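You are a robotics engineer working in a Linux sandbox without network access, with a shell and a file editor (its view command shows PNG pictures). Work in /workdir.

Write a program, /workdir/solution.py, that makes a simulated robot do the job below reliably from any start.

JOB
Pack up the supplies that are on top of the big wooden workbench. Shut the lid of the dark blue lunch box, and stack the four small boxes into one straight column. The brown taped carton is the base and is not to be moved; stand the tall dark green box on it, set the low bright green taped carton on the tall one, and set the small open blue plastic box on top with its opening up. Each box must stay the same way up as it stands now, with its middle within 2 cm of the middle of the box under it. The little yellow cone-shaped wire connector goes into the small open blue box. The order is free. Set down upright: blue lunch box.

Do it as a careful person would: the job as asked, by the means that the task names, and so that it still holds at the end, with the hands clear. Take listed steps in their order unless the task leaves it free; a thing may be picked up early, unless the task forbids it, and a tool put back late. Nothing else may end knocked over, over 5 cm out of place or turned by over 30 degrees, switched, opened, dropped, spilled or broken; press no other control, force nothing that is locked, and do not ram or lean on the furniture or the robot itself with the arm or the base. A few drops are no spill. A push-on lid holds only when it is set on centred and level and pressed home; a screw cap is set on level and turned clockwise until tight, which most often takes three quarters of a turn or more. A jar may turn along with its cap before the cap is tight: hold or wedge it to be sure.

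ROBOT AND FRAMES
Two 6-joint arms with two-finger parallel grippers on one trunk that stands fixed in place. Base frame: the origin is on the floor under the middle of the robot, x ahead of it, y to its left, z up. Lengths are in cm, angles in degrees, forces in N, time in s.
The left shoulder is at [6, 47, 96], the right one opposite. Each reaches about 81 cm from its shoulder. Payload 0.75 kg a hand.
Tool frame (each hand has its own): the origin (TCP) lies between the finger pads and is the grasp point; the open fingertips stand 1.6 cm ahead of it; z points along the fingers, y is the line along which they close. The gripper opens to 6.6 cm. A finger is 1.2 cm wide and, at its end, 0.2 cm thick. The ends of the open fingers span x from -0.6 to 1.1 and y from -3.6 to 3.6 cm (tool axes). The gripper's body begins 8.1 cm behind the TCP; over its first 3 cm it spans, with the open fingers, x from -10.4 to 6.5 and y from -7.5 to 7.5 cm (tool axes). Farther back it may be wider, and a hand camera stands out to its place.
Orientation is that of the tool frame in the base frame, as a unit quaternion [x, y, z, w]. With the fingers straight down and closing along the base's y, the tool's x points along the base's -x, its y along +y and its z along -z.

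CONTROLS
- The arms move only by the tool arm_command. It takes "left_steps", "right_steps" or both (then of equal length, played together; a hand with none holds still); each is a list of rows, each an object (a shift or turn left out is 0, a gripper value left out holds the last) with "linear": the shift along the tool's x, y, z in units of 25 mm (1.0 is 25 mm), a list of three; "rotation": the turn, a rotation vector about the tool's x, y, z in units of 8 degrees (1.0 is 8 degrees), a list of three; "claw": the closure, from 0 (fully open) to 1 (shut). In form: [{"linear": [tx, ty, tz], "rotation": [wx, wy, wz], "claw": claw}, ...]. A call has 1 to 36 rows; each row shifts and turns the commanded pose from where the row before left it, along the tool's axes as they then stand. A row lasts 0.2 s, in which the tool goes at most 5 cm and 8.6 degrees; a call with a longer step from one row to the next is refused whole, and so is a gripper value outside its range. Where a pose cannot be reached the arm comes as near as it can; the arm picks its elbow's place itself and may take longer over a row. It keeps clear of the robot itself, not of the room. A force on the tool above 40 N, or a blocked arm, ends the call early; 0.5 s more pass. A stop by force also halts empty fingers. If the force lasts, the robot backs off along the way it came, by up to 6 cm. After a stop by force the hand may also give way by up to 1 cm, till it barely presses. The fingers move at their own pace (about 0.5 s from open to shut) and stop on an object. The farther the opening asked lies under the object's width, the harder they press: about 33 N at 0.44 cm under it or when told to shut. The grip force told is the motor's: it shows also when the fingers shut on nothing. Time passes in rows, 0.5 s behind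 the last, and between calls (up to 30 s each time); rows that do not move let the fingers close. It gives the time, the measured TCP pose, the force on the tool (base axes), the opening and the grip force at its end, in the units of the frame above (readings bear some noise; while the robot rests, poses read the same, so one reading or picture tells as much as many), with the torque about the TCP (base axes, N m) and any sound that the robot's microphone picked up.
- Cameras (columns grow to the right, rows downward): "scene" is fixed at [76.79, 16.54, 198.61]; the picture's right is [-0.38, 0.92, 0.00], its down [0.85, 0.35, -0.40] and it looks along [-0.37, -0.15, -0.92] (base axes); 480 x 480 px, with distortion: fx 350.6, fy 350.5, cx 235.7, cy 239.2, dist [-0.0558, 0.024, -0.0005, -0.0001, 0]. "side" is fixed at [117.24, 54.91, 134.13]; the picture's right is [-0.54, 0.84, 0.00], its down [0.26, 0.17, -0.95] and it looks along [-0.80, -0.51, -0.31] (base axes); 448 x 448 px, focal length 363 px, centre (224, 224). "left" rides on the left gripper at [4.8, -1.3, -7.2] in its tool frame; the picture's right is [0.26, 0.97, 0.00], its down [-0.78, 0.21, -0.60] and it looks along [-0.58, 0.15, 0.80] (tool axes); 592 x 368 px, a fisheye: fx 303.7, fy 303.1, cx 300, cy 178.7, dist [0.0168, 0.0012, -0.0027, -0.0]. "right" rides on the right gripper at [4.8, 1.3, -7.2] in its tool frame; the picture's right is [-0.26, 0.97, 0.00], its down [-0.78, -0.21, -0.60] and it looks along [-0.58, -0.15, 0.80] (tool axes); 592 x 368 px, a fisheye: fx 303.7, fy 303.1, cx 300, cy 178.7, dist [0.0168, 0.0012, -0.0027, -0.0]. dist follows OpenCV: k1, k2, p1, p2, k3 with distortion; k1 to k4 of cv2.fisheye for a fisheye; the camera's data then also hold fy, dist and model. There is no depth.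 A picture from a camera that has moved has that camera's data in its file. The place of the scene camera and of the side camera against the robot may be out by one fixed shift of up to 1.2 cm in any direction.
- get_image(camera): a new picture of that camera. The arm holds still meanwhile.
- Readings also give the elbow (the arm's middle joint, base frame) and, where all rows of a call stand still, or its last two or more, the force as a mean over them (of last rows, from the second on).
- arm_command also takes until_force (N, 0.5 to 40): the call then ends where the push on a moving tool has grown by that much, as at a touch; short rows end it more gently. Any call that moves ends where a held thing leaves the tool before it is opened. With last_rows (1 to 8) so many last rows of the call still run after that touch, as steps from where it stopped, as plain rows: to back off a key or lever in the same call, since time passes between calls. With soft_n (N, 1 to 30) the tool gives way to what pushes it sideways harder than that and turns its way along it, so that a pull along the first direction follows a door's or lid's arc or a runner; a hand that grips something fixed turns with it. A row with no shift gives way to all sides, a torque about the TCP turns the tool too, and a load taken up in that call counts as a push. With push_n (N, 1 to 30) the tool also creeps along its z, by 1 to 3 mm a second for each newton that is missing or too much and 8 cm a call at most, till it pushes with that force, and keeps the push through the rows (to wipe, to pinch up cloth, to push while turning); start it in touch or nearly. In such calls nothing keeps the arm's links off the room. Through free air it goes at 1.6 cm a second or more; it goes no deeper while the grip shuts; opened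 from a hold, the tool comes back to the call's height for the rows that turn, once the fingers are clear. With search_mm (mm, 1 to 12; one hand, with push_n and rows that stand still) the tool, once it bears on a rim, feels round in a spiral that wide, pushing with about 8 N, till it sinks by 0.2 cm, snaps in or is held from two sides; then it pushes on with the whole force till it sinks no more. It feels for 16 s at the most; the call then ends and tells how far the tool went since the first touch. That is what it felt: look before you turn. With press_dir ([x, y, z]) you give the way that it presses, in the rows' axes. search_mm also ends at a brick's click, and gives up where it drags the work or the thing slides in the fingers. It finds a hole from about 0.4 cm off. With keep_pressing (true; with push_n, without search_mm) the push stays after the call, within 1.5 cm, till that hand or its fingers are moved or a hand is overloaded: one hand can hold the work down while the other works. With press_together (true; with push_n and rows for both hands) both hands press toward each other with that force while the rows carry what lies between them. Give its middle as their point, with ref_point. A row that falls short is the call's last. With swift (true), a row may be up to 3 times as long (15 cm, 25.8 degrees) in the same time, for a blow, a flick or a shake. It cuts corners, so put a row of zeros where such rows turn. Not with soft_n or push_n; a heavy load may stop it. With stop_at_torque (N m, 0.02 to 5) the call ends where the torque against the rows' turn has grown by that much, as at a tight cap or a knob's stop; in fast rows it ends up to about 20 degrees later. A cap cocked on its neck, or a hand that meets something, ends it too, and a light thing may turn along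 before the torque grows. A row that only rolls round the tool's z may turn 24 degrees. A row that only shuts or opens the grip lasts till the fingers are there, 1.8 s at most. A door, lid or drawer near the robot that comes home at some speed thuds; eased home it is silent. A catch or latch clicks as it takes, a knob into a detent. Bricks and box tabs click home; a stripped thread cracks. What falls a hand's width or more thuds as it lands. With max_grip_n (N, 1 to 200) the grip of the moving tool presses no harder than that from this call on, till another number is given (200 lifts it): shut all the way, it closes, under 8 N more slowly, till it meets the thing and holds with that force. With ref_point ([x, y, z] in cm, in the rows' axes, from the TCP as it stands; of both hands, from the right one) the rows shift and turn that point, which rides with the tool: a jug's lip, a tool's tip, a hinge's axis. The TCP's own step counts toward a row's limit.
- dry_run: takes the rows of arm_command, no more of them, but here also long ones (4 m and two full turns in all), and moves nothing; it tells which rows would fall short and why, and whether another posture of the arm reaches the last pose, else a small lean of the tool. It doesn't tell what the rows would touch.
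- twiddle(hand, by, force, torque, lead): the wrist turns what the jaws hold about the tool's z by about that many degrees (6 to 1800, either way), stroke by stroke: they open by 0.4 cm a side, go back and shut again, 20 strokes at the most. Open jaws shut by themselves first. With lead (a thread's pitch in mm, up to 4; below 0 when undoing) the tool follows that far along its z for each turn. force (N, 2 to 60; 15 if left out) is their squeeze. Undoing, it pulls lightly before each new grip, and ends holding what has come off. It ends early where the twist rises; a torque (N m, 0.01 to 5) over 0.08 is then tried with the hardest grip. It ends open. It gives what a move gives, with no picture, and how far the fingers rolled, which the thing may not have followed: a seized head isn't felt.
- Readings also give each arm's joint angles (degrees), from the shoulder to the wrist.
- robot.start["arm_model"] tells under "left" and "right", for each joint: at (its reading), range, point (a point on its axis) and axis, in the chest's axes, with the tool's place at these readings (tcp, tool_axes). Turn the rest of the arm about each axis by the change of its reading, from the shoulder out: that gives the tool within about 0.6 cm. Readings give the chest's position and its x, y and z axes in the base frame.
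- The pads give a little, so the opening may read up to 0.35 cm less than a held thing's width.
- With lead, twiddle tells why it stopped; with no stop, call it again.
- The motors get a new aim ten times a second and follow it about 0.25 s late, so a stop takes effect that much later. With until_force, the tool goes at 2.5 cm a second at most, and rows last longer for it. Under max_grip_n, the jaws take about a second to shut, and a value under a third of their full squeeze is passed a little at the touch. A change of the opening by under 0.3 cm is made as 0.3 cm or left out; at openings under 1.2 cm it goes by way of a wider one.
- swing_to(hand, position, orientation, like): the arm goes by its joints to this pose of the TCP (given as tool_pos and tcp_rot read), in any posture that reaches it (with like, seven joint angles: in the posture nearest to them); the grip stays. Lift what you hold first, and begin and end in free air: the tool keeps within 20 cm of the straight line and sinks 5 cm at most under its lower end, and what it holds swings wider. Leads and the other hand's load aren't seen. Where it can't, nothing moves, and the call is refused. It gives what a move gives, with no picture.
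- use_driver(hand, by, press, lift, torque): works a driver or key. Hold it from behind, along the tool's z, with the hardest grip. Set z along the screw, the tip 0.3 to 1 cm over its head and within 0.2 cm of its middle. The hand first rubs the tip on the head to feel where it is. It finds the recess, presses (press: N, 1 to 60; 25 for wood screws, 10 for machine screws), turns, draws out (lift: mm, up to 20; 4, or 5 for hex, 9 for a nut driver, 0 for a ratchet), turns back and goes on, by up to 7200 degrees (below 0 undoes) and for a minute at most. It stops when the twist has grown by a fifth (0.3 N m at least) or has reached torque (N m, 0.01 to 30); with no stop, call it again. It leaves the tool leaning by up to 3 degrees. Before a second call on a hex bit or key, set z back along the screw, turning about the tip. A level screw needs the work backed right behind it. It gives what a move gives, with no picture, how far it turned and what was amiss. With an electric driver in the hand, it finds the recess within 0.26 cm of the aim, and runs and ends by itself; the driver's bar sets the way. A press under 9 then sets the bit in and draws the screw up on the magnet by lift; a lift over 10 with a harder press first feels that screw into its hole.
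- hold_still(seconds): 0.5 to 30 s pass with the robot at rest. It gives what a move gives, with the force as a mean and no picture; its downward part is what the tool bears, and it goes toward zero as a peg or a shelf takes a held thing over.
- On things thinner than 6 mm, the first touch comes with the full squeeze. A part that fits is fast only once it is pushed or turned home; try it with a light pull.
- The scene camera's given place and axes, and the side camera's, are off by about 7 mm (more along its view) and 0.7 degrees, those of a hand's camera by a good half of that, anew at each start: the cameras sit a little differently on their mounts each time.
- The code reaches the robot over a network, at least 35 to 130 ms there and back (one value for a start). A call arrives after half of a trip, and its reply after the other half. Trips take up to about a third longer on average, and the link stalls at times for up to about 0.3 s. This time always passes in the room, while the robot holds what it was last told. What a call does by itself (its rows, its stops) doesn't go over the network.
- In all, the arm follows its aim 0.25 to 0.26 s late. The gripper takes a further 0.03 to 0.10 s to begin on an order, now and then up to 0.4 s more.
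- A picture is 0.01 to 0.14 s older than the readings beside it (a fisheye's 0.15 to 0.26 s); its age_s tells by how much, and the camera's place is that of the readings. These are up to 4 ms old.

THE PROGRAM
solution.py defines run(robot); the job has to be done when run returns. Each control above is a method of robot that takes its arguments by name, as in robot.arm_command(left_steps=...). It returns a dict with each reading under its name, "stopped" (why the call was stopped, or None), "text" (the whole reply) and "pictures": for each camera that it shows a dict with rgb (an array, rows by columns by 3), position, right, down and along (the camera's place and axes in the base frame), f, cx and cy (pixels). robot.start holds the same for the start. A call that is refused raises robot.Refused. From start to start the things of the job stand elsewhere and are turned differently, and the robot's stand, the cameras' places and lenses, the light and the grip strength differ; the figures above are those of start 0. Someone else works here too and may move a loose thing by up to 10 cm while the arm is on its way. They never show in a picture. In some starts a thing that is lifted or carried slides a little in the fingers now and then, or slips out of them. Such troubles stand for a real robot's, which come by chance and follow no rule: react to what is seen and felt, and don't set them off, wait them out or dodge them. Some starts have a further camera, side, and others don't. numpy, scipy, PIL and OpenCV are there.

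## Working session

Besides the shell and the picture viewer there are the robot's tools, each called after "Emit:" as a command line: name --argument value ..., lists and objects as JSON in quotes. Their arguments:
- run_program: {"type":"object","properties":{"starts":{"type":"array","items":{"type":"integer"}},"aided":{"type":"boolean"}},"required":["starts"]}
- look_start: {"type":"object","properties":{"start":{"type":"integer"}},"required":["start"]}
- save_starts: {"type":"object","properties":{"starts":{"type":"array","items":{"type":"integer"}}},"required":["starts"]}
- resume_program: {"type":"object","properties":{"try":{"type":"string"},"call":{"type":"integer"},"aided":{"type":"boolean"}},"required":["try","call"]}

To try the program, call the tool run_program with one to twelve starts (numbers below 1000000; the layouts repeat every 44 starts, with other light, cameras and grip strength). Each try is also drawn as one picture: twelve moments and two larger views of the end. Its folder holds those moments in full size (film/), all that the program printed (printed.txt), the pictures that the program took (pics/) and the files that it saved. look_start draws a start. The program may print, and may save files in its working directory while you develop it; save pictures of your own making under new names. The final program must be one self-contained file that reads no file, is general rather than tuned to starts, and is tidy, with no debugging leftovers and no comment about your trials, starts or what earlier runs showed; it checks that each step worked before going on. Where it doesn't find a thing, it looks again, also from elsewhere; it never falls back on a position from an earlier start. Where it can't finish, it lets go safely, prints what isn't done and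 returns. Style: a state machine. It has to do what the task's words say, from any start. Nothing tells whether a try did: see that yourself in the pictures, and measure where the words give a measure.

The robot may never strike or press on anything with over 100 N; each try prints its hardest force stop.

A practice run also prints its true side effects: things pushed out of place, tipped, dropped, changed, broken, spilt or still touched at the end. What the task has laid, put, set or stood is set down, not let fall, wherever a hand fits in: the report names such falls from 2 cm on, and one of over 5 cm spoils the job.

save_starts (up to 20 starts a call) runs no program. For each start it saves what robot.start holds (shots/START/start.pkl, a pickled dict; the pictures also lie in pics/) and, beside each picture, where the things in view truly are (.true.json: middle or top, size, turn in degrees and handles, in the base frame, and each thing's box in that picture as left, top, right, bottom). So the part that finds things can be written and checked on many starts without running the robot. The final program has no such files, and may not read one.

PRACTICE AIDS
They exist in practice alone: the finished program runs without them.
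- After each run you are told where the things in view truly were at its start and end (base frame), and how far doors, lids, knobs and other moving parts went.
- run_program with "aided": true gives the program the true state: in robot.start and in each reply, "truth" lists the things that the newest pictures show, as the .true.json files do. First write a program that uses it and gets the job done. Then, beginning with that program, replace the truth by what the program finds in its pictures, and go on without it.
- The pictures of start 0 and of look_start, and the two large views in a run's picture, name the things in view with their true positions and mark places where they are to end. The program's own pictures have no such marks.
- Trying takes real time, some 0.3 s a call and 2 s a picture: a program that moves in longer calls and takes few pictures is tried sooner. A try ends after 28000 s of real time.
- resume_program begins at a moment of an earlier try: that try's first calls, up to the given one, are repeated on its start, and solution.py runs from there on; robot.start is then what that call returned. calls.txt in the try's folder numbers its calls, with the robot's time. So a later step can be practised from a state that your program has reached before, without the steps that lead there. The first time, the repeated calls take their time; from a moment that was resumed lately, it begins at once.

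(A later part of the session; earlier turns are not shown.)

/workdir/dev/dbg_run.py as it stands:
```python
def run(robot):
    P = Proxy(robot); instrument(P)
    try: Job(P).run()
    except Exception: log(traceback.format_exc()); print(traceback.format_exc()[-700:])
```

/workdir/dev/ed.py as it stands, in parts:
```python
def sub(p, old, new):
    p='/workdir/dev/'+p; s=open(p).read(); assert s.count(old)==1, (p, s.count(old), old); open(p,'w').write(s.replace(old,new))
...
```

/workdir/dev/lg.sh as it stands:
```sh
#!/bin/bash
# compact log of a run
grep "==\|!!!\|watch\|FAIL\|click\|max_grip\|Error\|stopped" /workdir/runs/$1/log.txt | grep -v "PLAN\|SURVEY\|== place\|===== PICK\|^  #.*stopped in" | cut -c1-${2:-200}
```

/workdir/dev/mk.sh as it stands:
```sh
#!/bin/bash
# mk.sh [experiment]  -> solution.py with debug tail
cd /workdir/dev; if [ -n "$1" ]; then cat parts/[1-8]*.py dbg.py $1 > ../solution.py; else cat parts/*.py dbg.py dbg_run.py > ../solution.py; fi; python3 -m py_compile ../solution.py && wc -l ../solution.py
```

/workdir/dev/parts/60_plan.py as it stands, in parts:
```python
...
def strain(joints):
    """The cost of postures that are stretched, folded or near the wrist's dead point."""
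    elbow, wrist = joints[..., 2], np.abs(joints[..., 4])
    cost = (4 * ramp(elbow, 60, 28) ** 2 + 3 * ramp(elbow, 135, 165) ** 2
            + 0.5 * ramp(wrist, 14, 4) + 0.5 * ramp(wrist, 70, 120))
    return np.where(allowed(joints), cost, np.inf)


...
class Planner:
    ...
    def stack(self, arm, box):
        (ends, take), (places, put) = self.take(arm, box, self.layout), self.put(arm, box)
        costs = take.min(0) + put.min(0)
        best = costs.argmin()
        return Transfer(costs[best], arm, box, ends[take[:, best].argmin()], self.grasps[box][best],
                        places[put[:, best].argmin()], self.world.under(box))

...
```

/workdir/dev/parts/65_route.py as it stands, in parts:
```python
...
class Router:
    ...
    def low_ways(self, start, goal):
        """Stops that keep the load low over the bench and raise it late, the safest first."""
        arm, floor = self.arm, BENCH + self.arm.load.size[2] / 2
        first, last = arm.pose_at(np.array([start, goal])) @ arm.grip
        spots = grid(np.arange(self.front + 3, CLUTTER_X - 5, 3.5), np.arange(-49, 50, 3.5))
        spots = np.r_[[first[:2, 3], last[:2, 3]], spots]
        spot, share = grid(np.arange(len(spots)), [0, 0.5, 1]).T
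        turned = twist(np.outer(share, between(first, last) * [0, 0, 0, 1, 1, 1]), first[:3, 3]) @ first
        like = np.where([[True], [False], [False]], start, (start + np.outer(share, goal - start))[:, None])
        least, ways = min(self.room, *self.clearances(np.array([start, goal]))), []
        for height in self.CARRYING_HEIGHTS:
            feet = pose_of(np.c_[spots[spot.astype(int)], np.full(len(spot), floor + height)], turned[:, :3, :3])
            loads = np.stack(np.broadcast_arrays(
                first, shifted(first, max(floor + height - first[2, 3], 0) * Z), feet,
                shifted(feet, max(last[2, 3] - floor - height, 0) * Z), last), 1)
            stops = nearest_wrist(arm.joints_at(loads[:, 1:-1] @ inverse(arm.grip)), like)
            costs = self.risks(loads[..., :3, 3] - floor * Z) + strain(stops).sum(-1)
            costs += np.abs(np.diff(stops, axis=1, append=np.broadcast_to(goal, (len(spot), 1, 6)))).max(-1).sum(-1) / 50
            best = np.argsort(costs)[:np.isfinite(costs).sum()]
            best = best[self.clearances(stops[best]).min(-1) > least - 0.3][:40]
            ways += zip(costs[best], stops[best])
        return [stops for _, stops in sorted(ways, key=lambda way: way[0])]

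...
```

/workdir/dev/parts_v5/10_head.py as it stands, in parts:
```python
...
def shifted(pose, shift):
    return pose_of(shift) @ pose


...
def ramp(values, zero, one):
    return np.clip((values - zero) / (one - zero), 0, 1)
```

Emit:
run_program --starts '[15,16,17,21,22,23,24,30,31,32]' --aided true

```text
start 15: the program ran to its end; ended at 694 s after 414 calls; force stops 0; side effects: none; picture: runs/034_start15/film.png
truly, at the start (base frame, cm): lunch box lid middle [42.8, -49.0, 101.0], turned to 105.0 degrees (shut 0.0, open 105.0); screw box middle [61.7, -21.3, 97.5], turned 0.0 degrees; box of cabinet screws middle [61.5, -9.2, 93.0], turned 36.0 degrees; box of brads middle [56.3, 5.3, 92.0], turned 0.0 degrees; wall box middle [48.3, 33.5, 93.5], turned 0.0 degrees; wire connector middle [66.1, 15.1, 91.2], turned -55.0 degrees
truly, at the end (base frame, cm): lunch box lid middle [54.2, -49.0, 96.7], turned to -0.0 degrees (shut 0.0, open 105.0); screw box middle [61.5, -9.5, 103.5], turned 37.0 degrees; box of cabinet screws middle [61.5, -9.2, 93.0], turned 36.0 degrees; box of brads middle [61.4, -9.6, 113.0], turned 37.0 degrees; wall box middle [61.4, -9.9, 118.5], turned -142.0 degrees; wire connector middle [60.6, -11.7, 116.6], turned 51.0 degrees; lunch box middle [53.9, -49.0, 92.2], turned 90.0 degrees
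truly, parts that move: lunch box lid turns from 0 (shut) to 105 (open) degrees: 105 at the start, -0 to 105 on the way, -0 at the end; hanging cleat first screw slides from 0 (shut) to 18 (open) mm: 0 at the start, 0 to 0 on the way, 0 at the end; hanging cleat second screw slides from 0 (shut) to 18 (open) mm: 0 at the start, 0 to 0 on the way, 0 at the end; heat gun switch turns from 0 (shut) to 50 (open) degrees: -0 at the start, -0 to -0 on the way, -0 at the end
STACK: the tall dark green box slipped out of the fingers
SET_ASIDE: the bright green carton slipped out of the fingers
The job is done.

start 16: the program ran to its end; ended at 725 s after 418 calls; force stops 2, the hardest at 40 N; side effects: none; picture: runs/034_start16/film.png
truly, at the start (base frame, cm): lunch box lid middle [47.8, -44.0, 101.0], turned to 105.0 degrees (shut 0.0, open 105.0); screw box middle [55.4, -26.2, 97.5], turned 0.0 degrees; box of cabinet screws middle [65.9, -5.5, 93.0], turned -155.0 degrees; box of brads middle [60.7, 3.9, 92.0], turned 0.0 degrees; wall box middle [55.4, 36.5, 93.5], turned 0.0 degrees; wire connector middle [65.6, 21.2, 91.2], turned 52.0 degrees
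truly, at the end (base frame, cm): lunch box lid middle [59.0, -44.0, 96.7], turned to -0.0 degrees (shut 0.0, open 105.0); screw box middle [65.7, -5.6, 103.5], turned 26.0 degrees; box of cabinet screws middle [65.9, -5.5, 93.0], turned -155.0 degrees; box of brads middle [65.5, -6.0, 113.0], turned 32.0 degrees; wall box middle [65.6, -6.2, 118.5], turned 33.0 degrees; wire connector middle [68.3, -5.3, 116.0], turned 39.0 degrees; lunch box middle [58.7, -44.0, 92.2], turned 90.0 degrees
truly, parts that move: lunch box lid turns from 0 (shut) to 105 (open) degrees: 105 at the start, -0 to 105 on the way, -0 at the end; hanging cleat first screw slides from 0 (shut) to 18 (open) mm: 0 at the start, 0 to 0 on the way, 0 at the end; hanging cleat second screw slides from 0 (shut) to 18 (open) mm: 0 at the start, 0 to 0 on the way, 0 at the end
The job is done.

start 17: the program ran to its end; ended at 655 s after 339 calls; force stops 1, the hardest at 40 N; side effects: none; picture: runs/034_start17/film.png
truly, at the start (base frame, cm): lunch box lid middle [42.8, -44.0, 101.0], turned to 105.0 degrees (shut 0.0, open 105.0); screw box middle [50.9, -12.7, 97.5], turned 0.0 degrees; box of cabinet screws middle [64.5, -11.1, 93.0], turned -2.0 degrees; box of brads middle [57.2, 19.8, 92.0], turned 0.0 degrees; wall box middle [60.1, 35.9, 93.5], turned 0.0 degrees; wire connector middle [56.0, 14.7, 91.2], turned 19.0 degrees
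truly, at the end (base frame, cm): lunch box lid middle [54.3, -44.0, 96.7], turned to -0.0 degrees (shut 0.0, open 105.0); screw box middle [64.5, -11.4, 103.5], turned 14.0 degrees; box of cabinet screws middle [64.5, -11.1, 93.0], turned -2.0 degrees; box of brads middle [64.2, -11.3, 113.0], turned -151.0 degrees; wall box middle [63.8, -11.2, 118.5], turned -151.0 degrees; wire connector middle [65.2, -12.0, 116.0], turned -78.0 degrees; lunch box middle [54.1, -44.0, 92.2], turned 90.0 degrees
truly, parts that move: lunch box lid turns from 0 (shut) to 105 (open) degrees: 105 at the start, -0 to 105 on the way, -0 at the end; hanging cleat first screw slides from 0 (shut) to 18 (open) mm: 0 at the start, 0 to 0 on the way, 0 at the end; hanging cleat second screw slides from 0 (shut) to 18 (open) mm: 0 at the start, 0 to 0 on the way, 0 at the end; heat gun switch turns from 0 (shut) to 50 (open) degrees: -0 at the start, -0 to -0 on the way, -0 at the end
The job is done.

start 21: the program ran to its end; ended at 648 s after 326 calls; force stops 0; side effects: none; picture: runs/034_start21/film.png
truly, at the start (base frame, cm): lunch box lid middle [42.8, -49.0, 101.0], turned to 105.0 degrees (shut 0.0, open 105.0); screw box middle [65.7, -22.5, 97.5], turned 0.0 degrees; box of cabinet screws middle [61.7, -10.3, 93.0], turned -156.0 degrees; box of brads middle [53.7, 0.4, 92.0], turned 0.0 degrees; wall box middle [52.4, 21.7, 93.5], turned 0.0 degrees; wire connector middle [63.9, 14.3, 91.2], turned -72.0 degrees
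truly, at the end (base frame, cm): lunch box lid middle [54.3, -49.0, 96.7], turned to -0.0 degrees (shut 0.0, open 105.0); screw box middle [61.5, -10.6, 103.5], turned 23.0 degrees; box of cabinet screws middle [61.7, -10.3, 93.0], turned -156.0 degrees; box of brads middle [61.3, -10.9, 113.0], turned 23.0 degrees; wall box middle [61.1, -11.1, 118.5], turned 30.0 degrees; wire connector middle [64.3, -10.0, 116.0], turned -125.0 degrees; lunch box middle [54.0, -49.0, 92.1], turned 90.0 degrees
truly, parts that move: lunch box lid turns from 0 (shut) to 105 (open) degrees: 105 at the start, -0 to 105 on the way, -0 at the end; hanging cleat first screw slides from 0 (shut) to 18 (open) mm: 0 at the start, 0 to 0 on the way, 0 at the end; hanging cleat second screw slides from 0 (shut) to 18 (open) mm: 0 at the start, 0 to 0 on the way, 0 at the end; voltage pen power button slides from 0 (shut) to 3 (open) mm: -0 at the start, -0 to -0 on the way, -0 at the end
PICK: the wire connector does not show in front of the fingers
The job is done.

start 22: the program ran to its end; ended at 649 s after 401 calls; force stops 1, the hardest at 40 N; side effects: none; picture: runs/034_start22/film.png
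truly, at the start (base frame, cm): lunch box lid middle [47.8, -44.0, 101.0], turned to 105.0 degrees (shut 0.0, open 105.0); screw box middle [69.8, -15.7, 97.5], turned 0.0 degrees; box of cabinet screws middle [63.8, -4.0, 93.0], turned -48.0 degrees; box of brads middle [53.9, 12.5, 92.0], turned 0.0 degrees; wall box middle [63.4, 40.7, 93.5], turned 0.0 degrees; wire connector middle [64.9, 25.4, 91.2], turned 14.0 degrees
truly, at the end (base frame, cm): lunch box lid middle [59.3, -43.9, 96.7], turned to -0.0 degrees (shut 0.0, open 105.0); screw box middle [63.9, -4.3, 103.5], turned 49.0 degrees; box of cabinet screws middle [63.8, -4.0, 93.0], turned -48.0 degrees; box of brads middle [63.7, -4.4, 113.0], turned 41.0 degrees; wall box middle [63.6, -4.5, 118.5], turned 36.0 degrees; wire connector middle [64.7, -2.8, 116.6], turned -35.0 degrees; lunch box middle [59.1, -43.9, 92.2], turned 90.0 degrees
truly, parts that move: lunch box lid turns from 0 (shut) to 105 (open) degrees: 105 at the start, -0 to 105 on the way, -0 at the end; hanging cleat first screw slides from 0 (shut) to 18 (open) mm: 0 at the start, 0 to 0 on the way, 0 at the end; hanging cleat second screw slides from 0 (shut) to 18 (open) mm: 0 at the start, 0 to 0 on the way, 0 at the end; heat gun switch turns from 0 (shut) to 50 (open) degrees: -0 at the start, -0 to -0 on the way, -0 at the end
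The job is done.

start 23: the program ran to its end; ended at 894 s after 603 calls; force stops 37, the hardest at 40 N; side effects: none; picture: runs/034_start23/film.png
truly, at the start (base frame, cm): lunch box lid middle [42.8, -49.0, 101.0], turned to 105.0 degrees (shut 0.0, open 105.0); screw box middle [56.7, -25.3, 97.5], turned 0.0 degrees; box of cabinet screws middle [66.2, -7.7, 93.0], turned 27.0 degrees; box of brads middle [53.2, 5.9, 92.0], turned 0.0 degrees; wall box middle [62.2, 13.5, 93.5], turned 0.0 degrees; wire connector middle [47.1, 25.9, 91.2], turned -93.0 degrees
truly, at the end (base frame, cm): lunch box lid middle [54.1, -49.0, 96.7], turned to -0.0 degrees (shut 0.0, open 105.0); screw box middle [66.1, -8.0, 103.5], turned 42.0 degrees; box of cabinet screws middle [66.2, -7.7, 93.0], turned 27.0 degrees; box of brads middle [66.1, -8.2, 113.0], turned 34.0 degrees; wall box middle [66.3, -8.5, 118.5], turned 33.0 degrees; wire connector middle [67.2, -8.0, 116.6], turned 33.0 degrees; lunch box middle [53.9, -49.0, 92.2], turned 90.0 degrees
truly, parts that move: lunch box lid turns from 0 (shut) to 105 (open) degrees: 105 at the start, -0 to 105 on the way, -0 at the end; heat gun switch turns from 0 (shut) to 50 (open) degrees: -0 at the start, -0 to -0 on the way, -0 at the end; hanging cleat first screw slides from 0 (shut) to 18 (open) mm: 0 at the start, 0 to 0 on the way, 0 at the end; voltage pen power button slides from 0 (shut) to 3 (open) mm: -0 at the start, -0 to -0 on the way, -0 at the end
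STACK: the right arm stopped: stopped in row 6 (right hand): the force on the tool passed its limit at 40 N (the readings are from after the stop); the commanded pose is now the measured one
The job is done.

start 24: the program ran to its end; ended at 501 s after 246 calls; force stops 0; side effects: none; picture: runs/034_start24/film.png
truly, at the start (base frame, cm): lunch box lid middle [42.8, -29.0, 101.0], turned to 105.0 degrees (shut 0.0, open 105.0); screw box middle [48.9, -5.5, 97.5], turned 0.0 degrees; box of cabinet screws middle [49.4, 5.8, 93.0], turned -122.0 degrees; box of brads middle [53.1, 17.0, 92.0], turned 0.0 degrees; wall box middle [50.6, 42.1, 93.5], turned 0.0 degrees; wire connector middle [56.8, 35.6, 91.2], turned -36.0 degrees; lunch box middle [54.0, -29.0, 92.1], turned 90.0 degrees
truly, at the end (base frame, cm): lunch box lid middle [54.0, -29.1, 96.7], turned to -0.0 degrees (shut 0.0, open 105.0); screw box middle [49.3, 5.7, 103.5], turned 66.0 degrees; box of cabinet screws middle [49.4, 5.8, 93.0], turned -122.0 degrees; box of brads middle [49.8, 6.3, 113.0], turned -84.0 degrees; wall box middle [49.8, 6.7, 118.5], turned -45.0 degrees; wire connector middle [50.2, 6.9, 116.6], turned -110.0 degrees; lunch box middle [53.7, -29.1, 92.2], turned 90.0 degrees
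truly, parts that move: lunch box lid turns from 0 (shut) to 105 (open) degrees: 105 at the start, -0 to 105 on the way, -0 at the end; hanging cleat first screw slides from 0 (shut) to 18 (open) mm: 0 at the start, 0 to 0 on the way, 0 at the end; hanging cleat second screw slides from 0 (shut) to 18 (open) mm: 0 at the start, 0 to 0 on the way, 0 at the end
The job is done.

start 30: the program ran to its end; ended at 631 s after 305 calls; force stops 0; side effects: none; picture: runs/034_start30/film.png
truly, at the start (base frame, cm): lunch box lid middle [42.8, -29.0, 101.0], turned to 105.0 degrees (shut 0.0, open 105.0); screw box middle [61.9, -8.9, 97.5], turned 0.0 degrees; box of cabinet screws middle [63.6, 4.7, 93.0], turned 170.0 degrees; box of brads middle [60.1, 28.5, 92.0], turned 0.0 degrees; wall box middle [49.8, 48.0, 93.5], turned 0.0 degrees; wire connector middle [48.0, 38.7, 91.2], turned 51.0 degrees; lunch box middle [54.0, -29.0, 92.1], turned 90.0 degrees
truly, at the end (base frame, cm): lunch box lid middle [54.1, -29.0, 96.7], turned to -0.0 degrees (shut 0.0, open 105.0); screw box middle [63.7, 4.8, 103.5], turned -16.0 degrees; box of cabinet screws middle [63.6, 4.7, 93.0], turned 170.0 degrees; box of brads middle [63.5, 5.0, 113.0], turned -32.0 degrees; wall box middle [63.1, 5.0, 118.5], turned -33.0 degrees; wire connector middle [63.2, 4.2, 116.0], turned 33.0 degrees; lunch box middle [53.8, -29.0, 92.2], turned 90.0 degrees
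truly, parts that move: lunch box lid turns from 0 (shut) to 105 (open) degrees: 105 at the start, -0 to 105 on the way, -0 at the end; hanging cleat first screw slides from 0 (shut) to 18 (open) mm: 0 at the start, 0 to 0 on the way, 0 at the end; hanging cleat second screw slides from 0 (shut) to 18 (open) mm: 0 at the start, 0 to 0 on the way, 0 at the end
PICK: the wire connector does not show in front of the fingers
The job is done.

start 31: the program ran to its end; ended at 663 s after 345 calls; force stops 0; side effects: none; picture: runs/034_start31/film.png
truly, at the start (base frame, cm): lunch box lid middle [42.8, -44.0, 101.0], turned to 105.0 degrees (shut 0.0, open 105.0); screw box middle [54.5, -23.2, 97.5], turned 0.0 degrees; box of cabinet screws middle [58.5, -5.3, 93.0], turned 167.0 degrees; box of brads middle [62.6, 13.0, 92.0], turned 0.0 degrees; wall box middle [57.5, 39.5, 93.5], turned 0.0 degrees; wire connector middle [60.4, 21.4, 91.2], turned 153.0 degrees
truly, at the end (base frame, cm): lunch box lid middle [54.3, -44.0, 96.7], turned to -0.0 degrees (shut 0.0, open 105.0); screw box middle [58.5, -5.5, 103.5], turned 9.0 degrees; box of cabinet screws middle [58.5, -5.3, 93.0], turned 167.0 degrees; box of brads middle [58.5, -5.6, 112.9], turned 32.0 degrees; wall box middle [58.6, -6.0, 118.4], turned 33.0 degrees; wire connector middle [59.4, -5.3, 116.5], turned 146.0 degrees; lunch box middle [54.0, -44.0, 92.2], turned 90.0 degrees
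truly, parts that move: lunch box lid turns from 0 (shut) to 105 (open) degrees: 105 at the start, -0 to 105 on the way, -0 at the end; hanging cleat first screw slides from 0 (shut) to 18 (open) mm: 0 at the start, 0 to 0 on the way, 0 at the end; hanging cleat second screw slides from 0 (shut) to 18 (open) mm: 0 at the start, 0 to 0 on the way, 0 at the end
The job is done.

start 32: the program ran to its end; ended at 609 s after 352 calls; force stops 0; side effects: none; picture: runs/034_start32/film.png
truly, at the start (base frame, cm): lunch box lid middle [42.8, -44.0, 101.0], turned to 105.0 degrees (shut 0.0, open 105.0); screw box middle [64.7, -23.9, 97.5], turned 0.0 degrees; box of cabinet screws middle [56.2, -8.9, 93.0], turned -49.0 degrees; box of brads middle [49.1, 20.7, 92.0], turned 0.0 degrees; wall box middle [57.9, 32.7, 93.5], turned 0.0 degrees; wire connector middle [51.3, 14.5, 91.2], turned 126.0 degrees; lunch box middle [54.0, -44.0, 92.1], turned 90.0 degrees
truly, at the end (base frame, cm): lunch box lid middle [54.4, -43.9, 96.7], turned to -0.0 degrees (shut 0.0, open 105.0); screw box middle [55.9, -8.9, 103.5], turned -13.0 degrees; box of cabinet screws middle [56.2, -8.9, 93.0], turned -49.0 degrees; box of brads middle [55.7, -9.0, 112.9], turned 17.0 degrees; wall box middle [55.9, -9.2, 118.4], turned 25.0 degrees; wire connector middle [56.6, -8.1, 115.9], turned 85.0 degrees; lunch box middle [54.1, -43.9, 92.2], turned 90.0 degrees
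truly, parts that move: lunch box lid turns from 0 (shut) to 105 (open) degrees: 105 at the start, -0 to 105 on the way, -0 at the end; hanging cleat first screw slides from 0 (shut) to 18 (open) mm: 0 at the start, 0 to 0 on the way, 0 at the end; hanging cleat second screw slides from 0 (shut) to 18 (open) mm: 0 at the start, 0 to 0 on the way, 0 at the end
The job is done.
```

```bash
cd /workdir/dev; ./lg.sh 034_start23 150 | grep -v "watch\|^!!!! the right arm stopped" | cut -c1-130 | head -80; grep -H "== holds" ../runs/034*/log.txt | cut -c12-150
```

```text
===== ALIGN cpu 5
===== LID cpu 6
  #17 t37 r 2 [ 30.99 -51.37 121.79] q [-10 -25  85   0 100   0] F [8 0 6] w 0.0 24.9 {'max_grip_n': 10}  
    == touched at -0.7 above goal (3.5,)
  #31 t66 r swing_to [ 59.02 -48.55  99.23] q [-1 24 70 -2 70 -5] F [10 -1 24] w 0.0 24.9   ['heard: click']
== left open blue box pitch 40 [-0.  0.  2.] gate 6.9 (array([51.13, 18.  , 93.5 ]), 45) None
  #46 t107 l 2 [62.97 14.67 94.85] q [ 38  41  61 -42  46  60] F [-14  11   1] w 5.64 14.7 {'max_grip_n': 15}  
===== SET_ASIDE cpu 21
    == touched at -3.7 above goal (7,)
== left wire connector pitch 90 [-0.29  0.08  0.8 ] gate 5.0 None None
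  #87 t178 l 2 [47.09 26.38 92.33] q [  26   25   81    2   77 -165] F [0 0 5] w 2.33 7.9 {'max_grip_n': 10}  
===== STOW cpu 26
    == holds True count 10 ray [  9.93  -5.49 -19.13] truth [51.3, 17.4, 91.6] yaw 47.0 tilt 0 truth [51.3, 17.8, 93.5] yaw 45.0 t
== right tall dark green box pitch 12 [-1.12  0.    3.5 ] gate 6.8 (array([ 66.28,  -7.5 , 103.5 ]), 42) brown carton
  #146 t256 r 2 [ 55.36 -24.46 100.9 ] q [  36   14  113 -121   39  131] F [-13  -8   3] w 5.86 24.4 {'max_grip_n': 25}  
===== STACK cpu 31
    == touched at -0.2 above goal ()
== right bright green carton pitch 28 [-3.6  0.   0.9] gate 4.9 (array([ 66.31,  -7.57, 113.  ]), 34) tall dark green box
  #207 t353 r 2 [49.24  6.63 93.28] q [ 64  60  37 -62  62  79] F [ -9 -17   2] w 4.92 17.0 {'max_grip_n': 20}  
===== STACK cpu 43
  #210 t359 r swing_to [49.32  6.52 96.74] q [ 64  58  34 -58  64  72] F [ 7 13  1] w 4.92 17.0  stopped (right hand): the force o
  #213 t363 r swing_to [49.36  6.47 96.25] q [ 64  58  34 -58  63  72] F [ -6 -14  -1] w 4.92 17.0  stopped (right hand): the forc
  #216 t367 r swing_to [49.57  6.37 96.88] q [ 63  57  34 -57  63  71] F [0 0 0] w 4.92 17.1  stopped (right hand): the force on t
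  #219 t370 r swing_to [49.78  6.26 96.62] q [ 63  57  35 -56  62  71] F [ -7 -16  -3] w 4.92 16.7  stopped (right hand): the forc
  #222 t374 r swing_to [49.8   6.25 96.89] q [ 63  56  35 -55  62  71] F [3 4 0] w 4.92 16.6  stopped (right hand): the force on t
  #225 t378 r swing_to [49.98  6.16 96.68] q [ 62  56  35 -55  62  70] F [ -7 -14  -3] w 4.92 17.0  stopped (right hand): the forc
  #228 t382 r swing_to [50.06  6.06 96.86] q [ 62  56  35 -54  62  70] F [-11 -23  -4] w 4.92 17.1  stopped (right hand): the forc
  #231 t385 r swing_to [50.21  5.93 97.  ] q [ 62  55  36 -53  61  69] F [ -8 -18  -3] w 4.92 16.8  stopped (right hand): the forc
  #234 t389 r swing_to [50.36  5.82 96.87] q [ 62  55  37 -53  60  69] F [-11 -20  -4] w 4.92 17.5  stopped (right hand): the forc
  #237 t393 r swing_to [50.49  5.71 96.93] q [ 61  54  38 -52  59  69] F [-2 -4 -3] w 4.92 17.3  stopped (right hand): the force o
  #240 t397 r swing_to [50.62  5.59 96.98] q [ 61  54  38 -52  59  69] F [ -7 -14  -4] w 4.92 17.1  stopped (right hand): the forc
===== RECOVER cpu 46
  #249 t407 r swing_to [50.32  5.66 99.35] q [ 61  53  34 -49  62  65] F [-17 -33  -7] w 4.92 17.0  stopped (right hand): the forc
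  #252 t410 r swing_to [50.2   5.71 98.76] q [ 61  53  36 -49  61  66] F [-3 -6 -1] w 4.92 16.6  stopped (right hand): the force o
  #255 t413 r swing_to [50.06  5.68 98.44] q [ 61  52  37 -49  60  67] F [-12 -24  -5] w 4.92 16.8  stopped (right hand): the forc
  #258 t416 r swing_to [49.97  5.65 98.08] q [ 61  52  39 -50  60  68] F [-13 -26  -5] w 4.92 16.3  stopped (right hand): the forc
  #261 t419 r swing_to [49.86  5.62 97.91] q [ 61  52  40 -50  58  68] F [-15 -29  -5] w 4.92 18.9  stopped (right hand): the forc
  #264 t422 r swing_to [49.8   5.55 97.59] q [ 61  51  42 -50  58  69] F [-12 -22  -5] w 4.92 19.1  stopped (right hand): the forc
  #267 t426 r swing_to [49.65  5.46 97.42] q [ 61  50  44 -50  57  70] F [-13 -29  -5] w 4.92 19.0  stopped (right hand): the forc
  #270 t429 r swing_to [49.48  5.35 97.37] q [ 61  49  46 -51  56  71] F [-14 -25  -5] w 4.92 19.0  stopped (right hand): the forc
  #273 t432 r swing_to [49.41  5.28 97.25] q [ 61  49  47 -52  55  72] F [ -7 -14  -2] w 4.92 18.5  stopped (right hand): the forc
  #291 t450 r swing_to [49.13  6.94 95.83] q [ 64  59  33 -59  64  74] F [-11 -23  -2] w 4.92 18.1  stopped (right hand): the forc
  #294 t453 r swing_to [49.12  6.81 95.29] q [ 64  59  34 -60  63  75] F [ -5 -10  -2] w 4.92 19.2  stopped (right hand): the forc
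  #297 t455 r swing_to [49.06  6.72 95.17] q [ 64  59  34 -59  64  75] F [-14 -29  -4] w 4.92 19.0  stopped (right hand): the forc
  #299 t458 r swing_to [49.01  6.78 95.18] q [ 64  59  34 -59  64  76] F [ -7 -18  -3] w 4.92 18.6  stopped (right hand): the forc
  #302 t461 r swing_to [49.12  6.75 95.07] q [ 64  59  35 -60  63  76] F [ -6 -15  -1] w 4.92 18.7  stopped (right hand): the forc
    == touched at -3.5 above goal (7,)
===== ALIGN cpu 49
== left bright green carton pitch 36 [-0.   0.   0.9] gate 6.7 (array([50.97,  3.  , 92.  ]), 0) None
  #355 t546 l 2 [54.34  7.7  92.57] q [ 51  40  70 -58  51  84] F [-15  18   1] w 4.92 17.5 {'max_grip_n': 20}  
===== SET_ASIDE cpu 59
    == touched at -3.6 above goal (7,)
== right bright green carton pitch 28 [-3.6  0.   0.9] gate 4.9 (array([ 66.31,  -7.57, 113.  ]), 34) tall dark green box
  #385 t609 r 2 [47.3   3.88 93.34] q [ 65  49  59 -68  57  90] F [ -7 -14   3] w 4.92 17.5 {'max_grip_n': 20}  
===== STACK cpu 65
    == touched at -0.2 above goal ()
== right open blue box pitch 12 [-3.85  0.    2.  ] gate 4.6 (array([ 66.33,  -7.48, 118.5 ]), 34) bright green carton
  #457 t711 r 2 [48.31 15.42 95.76] q [ 60  54  54  63 -16 -65] F [ -7 -10   5] w 5.64 15.8 {'max_grip_n': 15}  
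===== STACK cpu 78
  #474 t736 r swing_to [ 56.23   0.64 125.12] q [ 45  36  30 -10  36   4] F [-3 -4 -3] w 5.64 13.5  stopped (right hand): the forc
  #477 t739 r swing_to [ 56.51   0.54 124.44] q [ 45  36  32 -11  35   6] F [-20 -20 -17] w 5.64 12.9  stopped (right hand): the f
  #480 t743 r swing_to [ 56.74   0.38 123.75] q [ 45  35  33 -12  35   6] F [-19 -21 -16] w 5.64 13.4  stopped (right hand): the f
  #483 t747 r swing_to [ 56.93   0.24 123.11] q [ 45  35  35 -13  34   8] F [-12 -12 -11] w 5.64 13.5  stopped (right hand): the f
  #486 t750 r swing_to [ 57.1    0.12 122.51] q [ 45  34  37 -14  33   9] F [4 3 2] w 5.64 12.8  stopped (right hand): the force o
  #489 t754 r swing_to [ 57.27  -0.04 121.9 ] q [ 45  34  39 -15  32  10] F [ 8 10  7] w 5.64 13.2  stopped (right hand): the forc
  #492 t756 r swing_to [ 57.4   -0.15 121.36] q [ 45  33  40 -16  31  11] F [ -9 -10  -7] w 5.64 13.1  stopped (right hand): the f
  #495 t760 r swing_to [ 57.54  -0.33 120.86] q [ 45  33  42 -18  31  13] F [-10 -10  -7] w 5.64 12.6  stopped (right hand): the f
  #512 t776 r swing_to [ 56.71  -3.01 125.92] q [ 43  29  39 -13  35   8] F [-17 -20 -15] w 5.64 13.2  stopped (right hand): the f
  #515 t780 r swing_to [ 56.7   -2.88 125.32] q [ 44  29  41 -15  34  10] F [ 0 -2 -1] w 5.64 12.8  stopped (right hand): the forc
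    == touched at -0.2 above goal ()
===== CHECK cpu 89
    == pile tall dark green box [-0.13 -0.21  0.  ] truth [66.1, -8.0, 103.5] yaw 42.0 tilt 0
    == pile bright green carton [ 0.06 -0.21  0.  ] truth [66.1, -8.2, 113.0] yaw 34.0 tilt 0
    == pile open blue box [ 0.27 -0.39  0.  ] truth [66.3, -8.5, 118.5] yaw 33.0 tilt 0
===== FINISH cpu 105
_start15/log.txt:    == holds True count 22 ray [  5.97  -0.71 -21.3 ] truth [50.0, 34.4, 91.6] yaw -166.0 tilt 0 truth [48.3, 33.5, 93.5] 
_start16/log.txt:    == holds True count 66 ray [  8.55  -0.65 -20.47] truth [57.7, 35.6, 91.0] yaw 6.0 tilt 97 truth [55.4, 36.3, 93.5] ya
_start17/log.txt:    == holds True count 52 ray [ 11.26  -1.84 -18.96] truth [59.1, 36.8, 91.0] yaw 74.0 tilt 97 truth [60.1, 35.9, 93.5] y
_start21/log.txt:    == holds True count 58 ray [ 12.89  -5.49 -17.39] truth [55.6, 21.0, 91.0] yaw -155.0 tilt 97 truth [52.4, 21.7, 93.5]
_start22/log.txt:    == holds True count 57 ray [ 14.01  -0.71 -17.53] truth [65.2, 41.4, 91.6] yaw -71.0 tilt 0 truth [63.4, 40.7, 93.5] y
_start23/log.txt:    == holds True count 10 ray [  9.93  -5.49 -19.13] truth [51.3, 17.4, 91.6] yaw 47.0 tilt 0 truth [51.3, 17.8, 93.5] ya
_start24/log.txt:    == holds True count 24 ray [  5.77   0.42 -21.35] truth [50.7, 42.5, 91.6] yaw -65.0 tilt 0 truth [50.6, 42.1, 93.5] y
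_start30/log.txt:    == holds True count 51 ray [  4.98   1.92 -21.14] truth [50.3, 47.3, 91.0] yaw 66.0 tilt 97 truth [49.8, 47.9, 93.5] y
_start31/log.txt:    == holds True count 32 ray [  8.76  -0.05 -20.34] truth [58.5, 39.6, 91.6] yaw 113.0 tilt 0 truth [57.5, 39.5, 93.5] y
_start32/log.txt:    == holds True count 53 ray [ 11.36  -2.03 -18.9 ] truth [58.9, 33.3, 91.0] yaw 60.0 tilt 97 truth [57.9, 32.7, 93.5] y
```

```bash
cd /workdir/dev; for s in 21 30; do grep -B14 -A3 "does not show in front" ../runs/034_start$s/log.txt | cut -c1-200; echo; done; grep -B6 -A12 "slipped" ../runs/034_start15/log.txt | cut -c1-170
```

```text
    follow miss [-0.    0.29  0.15  0.27  0.22  0.17] dq [ 0.18 -0.25  0.12 -0.05  0.37  0.3 ] moved [  3.9  20.7 -25.7   1.3   7.9  -2.3]
  #41 pic left
    fit [2.4 1.5 2.4] #41 f0.00 s1.00 o0.00 x0.1 pose [63.98 15.72 91.2 ] yaw-57.1 lean0.0 cam [-0.02  0.02 -0.02  0.02  0.02  0.01]
    fit [2.4 1.5 2.4] #41 f0.00 s1.00 o0.00 x0.0 pose [63.98 15.72 91.2 ] yaw-57.1 lean0.0 cam [0. 0. 0. 0. 0. 0.]
    fit [2.4 1.5 2.4] #41 f0.00 s1.00 o0.00 x0.0 pose [63.98 15.72 91.2 ] yaw-57.1 lean0.0 cam [0. 0. 0. 0. 0. 0.]
    fit [2.4 1.5 2.4] #41 f0.00 s1.00 o0.00 x0.0 pose [63.98 15.72 91.2 ] yaw-57.1 lean0.0 cam [0. 0. 0. 0. 0. 0.]
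    fit [2.4 1.5 2.4] #41 f0.00 s1.00 o0.00 x0.0 pose [63.98 15.72 91.2 ] yaw-57.1 lean0.0 cam [0. 0. 0. 0. 0. 0.]
    fit [2.4 1.5 2.4] #41 f0.00 s1.00 o0.00 x0.0 pose [63.98 15.72 91.2 ] yaw-57.1 lean0.0 cam [0. 0. 0. 0. 0. 0.]
    fit [2.4 1.5 2.4] #41 f0.00 s1.00 o0.00 x0.0 pose [63.98 15.72 91.2 ] yaw-57.1 lean0.0 cam [-0.  0. -0.  0.  0.  0.]
    fit [2.4 1.5 2.4] #41 f0.00 s1.00 o0.00 x0.0 pose [63.98 15.72 91.2 ] yaw-57.1 lean0.0 cam [0. 0. 0. 0. 0. 0.]
    fit [2.4 1.5 2.4] #41 f0.00 s1.00 o0.00 x0.0 pose [63.98 15.72 91.2 ] yaw-57.1 lean0.0 cam [-0.  0. -0.  0.  0.  0.]
    fit [2.4 1.5 2.4] #41 f0.00 s1.00 o0.00 x0.0 pose [63.98 15.72 91.2 ] yaw-57.1 lean0.0 cam [-0.01  0.02 -0.01  0.01  0.01  0.01]
    fit [2.4 1.5 2.4] #41 f0.00 s1.00 o0.00 x0.0 pose [63.98 15.72 91.2 ] yaw-57.1 lean0.0 cam [0. 0. 0. 0. 0. 0.]
    sight left wire connector FAIL err [ 0.26  0.07 -0.12 -0.26  0.35 -1.52 -0.32  0.96  0.23] rel [-1.36 -4.03  5.68] truth [70.2, 21.9, 91.2] yaw -79.0 tilt 0
!!!! the wire connector does not show in front of the fingers
===== RECOVER cpu 38
  #42 t118 l swing_to [60.06 13.43 96.59] q [ 42  48  42 -36  72  64] F [ 23 -20   0] w 3.99 0.0   
  #43 t119 l swing_to [ 56.91  14.15 102.43] q [ 43  40  44 -35  78  62] F [ 24 -22   6] w 3.99 0.0   

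    follow miss [-0.03 -0.01 -0.15 -0.1   0.02 -0.01] dq [ 0.03  0.02  0.27 -0.11 -0.29  0.06] moved [ 0.4 -0.   2.2 -0.5 -1.8  0.3]
  #49 pic left
    fit [2.4 1.5 2.4] #49 f0.00 s1.00 o0.00 x0.0 pose [50.23 38.11 91.2 ] yaw60.4 lean0.0 cam [-0. -0. -0. -0.  0.  0.]
    fit [2.4 1.5 2.4] #49 f0.00 s1.00 o0.00 x0.0 pose [50.23 38.11 91.2 ] yaw60.4 lean0.0 cam [ 0.  0. -0.  0. -0. -0.]
    fit [2.4 1.5 2.4] #49 f0.00 s1.00 o0.00 x0.0 pose [50.23 38.11 91.2 ] yaw60.4 lean0.0 cam [ 0. -0.  0.  0. -0. -0.]
    fit [2.4 1.5 2.4] #49 f0.00 s1.00 o0.00 x0.0 pose [50.23 38.11 91.2 ] yaw60.4 lean0.0 cam [ 0.  0. -0.  0. -0. -0.]
    fit [2.4 1.5 2.4] #49 f0.00 s1.00 o0.00 x0.0 pose [50.23 38.11 91.2 ] yaw60.5 lean0.0 cam [-0. -0.  0. -0. -0. -0.]
    fit [2.4 1.5 2.4] #49 f0.00 s1.00 o0.00 x0.0 pose [50.23 38.11 91.2 ] yaw60.6 lean0.0 cam [-0.01 -0.    0.   -0.01  0.01 -0.  ]
    fit [2.4 1.5 2.4] #49 f0.00 s1.00 o0.00 x0.0 pose [50.23 38.11 91.2 ] yaw60.1 lean0.0 cam [-0.   -0.01  0.   -0.01  0.    0.  ]
    fit [2.4 1.5 2.4] #49 f0.00 s1.00 o0.00 x0.0 pose [50.23 38.11 91.2 ] yaw60.1 lean0.0 cam [-0.01  0.   -0.   -0.    0.01  0.  ]
    fit [2.4 1.5 2.4] #49 f0.00 s1.00 o0.00 x0.0 pose [50.23 38.11 91.2 ] yaw60.4 lean0.0 cam [ 0.  0. -0.  0. -0. -0.]
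    fit [2.4 1.5 2.4] #49 f0.00 s1.00 o0.00 x0.0 pose [50.23 38.11 91.2 ] yaw60.4 lean0.0 cam [-0. -0. -0. -0.  0.  0.]
    fit [2.4 1.5 2.4] #49 f0.00 s1.00 o0.00 x0.0 pose [50.23 38.11 91.2 ] yaw60.4 lean0.0 cam [ 0.  0. -0.  0. -0. -0.]
    sight left wire connector FAIL err [-0.36  0.39  0.09 -0.23  1.68  3.22  2.97 -0.23  0.21] rel [-0.32  0.02  5.65] truth [49.3, 33.7, 91.2] yaw 52.0 tilt 0
!!!! the wire connector does not show in front of the fingers
===== RECOVER cpu 31
  #50 t124 l 26 [ 30.93  51.44 122.08] q [-10 -25  85   0 100   0] F [  0   2 -10] w 4.0 0.0   
    follow miss [-0.26 -0.    0.15 -0.15 -0.21  0.23] dq [ 0.24 -0.41  0.01 -0.18  0.22 -0.08] moved [  21.9  -38.3   -4.9   -0.1   25.3 -104.2]

    follow miss [-0.   -0.09 -0.03  0.17 -0.13 -0.39] dq [ 0.02  0.04  0.08 -0.36  0.3   0.69] moved [ -6.5  12.6 -12.7  -0.8  -6.2  -2.2]
  #99 t169 r 2 [ 61.94 -20.65 101.28] q [ 35  25  87 -81  32  93] F [-10  -7   0] w 5.87 22.4 {'max_grip_n': 25}  
  #100 t172 r 13 [ 61.94 -20.89 103.91] q [ 35  23  85 -75  33  86] F [  2   0 -13] w 5.87 23.6   
    follow miss [-0.01 -0.21  0.11  0.51  0.18 -0.52] dq [-0.13 -0.2  -0.02  0.65  0.22 -0.04] moved [ 0.  -1.7 -2.1  5.2  0.8 -6.4]
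===== STACK cpu 18
  #101 t175 r 36 [ 61.96 -21.2  109.37] q [ 35  21  79 -65  37  74] F [-3 -3 -1] w 1.08 0.0  stopped in row 6 (right hand): the held thing left the tool; the commanded po
!!!! the tall dark green box slipped out of the fingers
===== RECOVER cpu 18
  #102 t176 r swing_to [ 61.93 -21.18 109.32] q [ 35  21  79 -64  37  74] F [-3 -4 -4] w 0.0 19.1   
  #103 t182 r 29 [ 31.13 -51.39 121.98] q [-10 -25  85   0 100   0] F [9 0 6] w 0.0 18.2   
    follow miss [-0.06  0.05  0.05 -0.16  0.15  0.44] dq [ 0.14  0.01 -0.15 -0.07  0.26 -0.35] moved [-44.9 -45.5   6.1  64.6  63.  -73.9]
===== SURVEY cpu 18
  #104 pic scene
    survey lunch box (array([ 55.86, -50.09,  92.15]), 0) truth [53.9, -49.0, 92.2] yaw 90.0 tilt 0
    survey brown carton (array([ 63.66, -10.57,  93.  ]), -143) truth [61.5, -9.2, 93.0] yaw 36.0 tilt 0
    survey tall dark green box (array([ 63.72, -22.91,  97.5 ]), -2) truth [61.9, -21.3, 97.5] yaw -1.0 tilt 0
    survey bright green carton (array([58.54,  3.9 , 92.  ]), 0) truth [56.3, 5.3, 92.0] yaw 0.0 tilt 0
    survey open blue box (array([50.68, 32.2 , 93.5 ]), 1) truth [48.3, 33.5, 93.5] yaw 0.0 tilt 0
    missing []
--
  #165 t314 l 12 [56.23  4.32 96.26] q [ 52  43  62 -64  50  84] F [  4  -5 -11] w 4.92 16.7   
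    follow miss [ 0.02  0.11 -0.24 -0.18  0.35  0.4 ] dq [ 0.09  0.17 -0.04 -0.34  0.15 -0.19] moved [-0.  -1.8 -1.6 -2.5  1.5  3.9]
===== SET_ASIDE cpu 42
  #166 t316 l 5 [56.22  4.36 97.29] q [ 52  42  61 -62  50  82] F [  1  -1 -12] w 4.92 16.8   
  #167 t317 l swing_to [54.74  3.42 97.7 ] q [ 54  42  62 -62  52  83] F [ 16 -23  -6] w 4.92 16.7   
  #168 t319 l 9 [48.49  0.4  99.01] q [ 62  39  65 -64  58  88] F [-1 -2  0] w 1.06 0.1  stopped in row 6 (left hand): the held thing left the tool; the commanded pose is
!!!! the bright green carton slipped out of the fingers
===== RECOVER cpu 42
  #169 t320 l swing_to [48.49  0.42 99.02] q [ 62  39  65 -64  58  88] F [-2  4 -5] w 0.0 9.9   
  #170 t323 l 12 [ 43.39   0.59 103.56] q [ 67  31  69 -63  64  87] F [ 10 -18  -2] w 0.0 9.8   
    follow miss [-0.    0.09  0.38  0.28 -0.1  -0.14] dq [ 0.02 -0.32 -0.13 -0.07  0.24  0.7 ] moved [-5.1 -7.1  4.4 -1.1  5.6 -0.1]
  #171 t330 l 32 [ 30.96  51.59 122.11] q [-10 -25  85   0 101   0] F [ 9 -1  7] w 0.0 10.2   
    follow miss [-0.23  0.15  0.18  0.31  0.16  0.05] dq [ 0.23 -0.09 -0.36  0.25  0.56  0.3 ] moved [ 76.7 -56.3  16.  -63.1  36.   87.4]
===== SURVEY cpu 42
  #172 pic scene
    survey lunch box (array([ 55.86, -50.09,  92.15]), 0) truth [53.9, -49.0, 92.2] yaw 90.0 tilt 0
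    survey brown carton (array([ 63.66, -10.58,  93.  ]), -143) truth [61.5, -9.2, 93.0] yaw 36.0 tilt 0
    survey tall dark green box (array([ 63.81, -10.67, 103.5 ]), 38) truth [61.5, -9.5, 103.5] yaw 37.0 tilt 0
    survey bright green carton (array([54.28,  1.5 , 92.  ]), -1) truth [52.0, 2.9, 92.0] yaw -1.0 tilt 0
```

```bash
cd /workdir/dev; python3 - <<'E'
from ed import *
sub('parts/60_plan.py','''    cost = (4 * ramp(elbow, 60, 28) ** 2 + 3 * ramp(elbow, 135, 165) ** 2
''','''    cost = (4 * ramp(elbow, 60, 28) ** 2 + 10 * ramp(elbow, 43, 28) ** 2 + 3 * ramp(elbow, 135, 165) ** 2
''')
sub('parts/65_route.py','''            loads = np.stack(np.broadcast_arrays(
                first, shifted(first, max(floor + height - first[2, 3], 0) * Z), feet,
                shifted(feet, max(last[2, 3] - floor - height, 0) * Z), last), 1)''','''            rises = np.array([floor + height - first[2, 3], last[2, 3] - floor - height])
            rises[rises < 1.5] = 0
            loads = np.stack(np.broadcast_arrays(
                first, shifted(first, rises[0] * Z), feet, shifted(feet, rises[1] * Z), last), 1)''')
E
(python3 c3.py 19,23,26,28,9,34,16 > /tmp/a.txt &  python3 c3.py 41,5,33,3,7,36 > /tmp/b.txt; wait); cat /tmp/a.txt /tmp/b.txt | cut -c1-420
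```

```text
19 L0.2 Wl p60 tip3.7 c11.2 | Tr p12 u1.1 q116>66 c0.2 | Bl p32 u0.0 q83>73@[48  0]-90 | Br p28 u2.4 q79>48 c3.1 | Ol p28 u0.0 q90>74@[48  0]-90 | Or p12 u3.9 q86>60 c1.2 22s
23 L0.2 Ol p40 u0.0 q64>65@[51 18]+45 | Wl p90 tip2.2 c4.8 | Tr p12 u1.1 q113>66 c0.5 | Bl p40 u0.0 q70>65@[51  3]+0 | Br p28 u3.6 q57>48 c3.9 | Or p12 u3.9 q54>55 c1.8 18s
26 L0.1 Wl p80 tip1.7 c4.3 | Tr p12 u2.2 q76>67 c1.1 | Bl p32 u0.0 q75>65@[52 12]+30 | Br p28 u3.6 q56>44 c6.6 | Ol p12 u3.9 q124>48 c3.4 3s
28 L0.1 Wl p90 tip1.7 c3.5 | Bl p60 u-2.4 q41>74@[54 18]+0 | Tr p12 u0.0 q108>67 c0.2 | Bl p28 u0.0 q102>58 c1.7 | Ol p20 u1.3 q129>62 c0.4 21s
 9 L0.1 Ol p24 u0.0 q98>122@[53 39]-45 | Wl p70 tip1.7 c4.2 | Tr p12 u2.2 q90>64 c1.7 | Bl p28 u3.6 q107>43 c8.1 | Ol p12 u3.9 q129>50 c2.1 12s
34 L0.2 Wl p90 tip1.7 c4.4 | Tr p16 u1.1 q85>64@[52  0]+90 | Tl p12 u2.2 q68>66 c1.4 | Bl p28 u3.6 q108>41 c10.3 | Ol p12 u3.9 q129>49 c2.4 4s
16 L0.2 Wl p40 tip1.7 c4.6 | Tr p12 u2.2 q119>66 c0.8 | Bl p28 u1.2 q54>56@[56  6]+15 | Br p28 u3.6 q56>42 c8.7 | Ol p24 u1.3 q127>57@[56  6]+15 | Or p12 u3.9 q64>50 c2.2 7s
41 L0.3 Tr p12 u1.1 q53>53@[57  0]+0 | Ol p28 u0.0 q115>116@[57 39]+15 | Wl p40 tip1.7 c5.5 | PULL press0.0 yaw-22 c5.4 Bl p65 u4.0 q44>58@[68 24]+0 | PULL press0.0 yaw0 c1.9 Bl p65 u3.9 q54>47@[71 27]-30 | Ol p28 u0.0 q116>104@[57 45]+45 | Tl p12 u1.1 q53>82 c1.7 | Bl p36 u0.0 q53>56 c1.9 | Ol p24 u0.0 q105>64 c0.1 56s
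 5 L0.3 Ol p40 u0.0 q90>99@[57 45]+45 | Wl p70 tip1.7 c4.4 | PULL press2.8 yaw-60 c6.9 Bl p30 u2.0 q54>63@[69 16]+0 | PULL press0.0 yaw-22 c1.8 Bl p55 u3.7 q50>63@[69 23]+0 | Tr p12 u3.4 q68>63 c3.5 | Bl p32 u0.0 q71>59 c1.9 | Ol p24 u1.3 q106>62 c0.1 47s
33 L0.1 Tr p12 u0.0 q89>65 c0.4 | Bl p32 u2.4 q94>54@[52  9]+30 | Wl p40 tip1.7 c5.0 | Br p28 u1.2 q58>52 c2.1 | Ol p12 u3.9 q133>51 c2.6 4s
 3 L0.1 Wl p90 tip1.7 c4.0 | Tr p12 u0.0 q81>71 c0.0 | Bl p28 u3.6 q82>51 c4.0 | Ol p12 u3.9 q126>57 c1.4 1s
 7 L0.1 Wl p70 tip1.7 c4.6 | Tr p12 u0.0 q93>67 c0.1 | Bl p28 u3.6 q112>46 c5.3 | Ol p12 u3.9 q130>53 c1.8 4s
36 L0.1 Wl p90 tip2.2 c4.8 | PULL press0.0 yaw-30 c2.4 Bl p40 u3.3 q85>95@[60 16]+0 | Tr p12 u0.0 q72>67 c0.4 | Bl p28 u1.2 q95>49 c3.1 | Ol p12 u2.6 q121>60 c0.8 17s
```

```bash
cd /workdir/dev; ./mk.sh
```

```text
2256 ../solution.py
```

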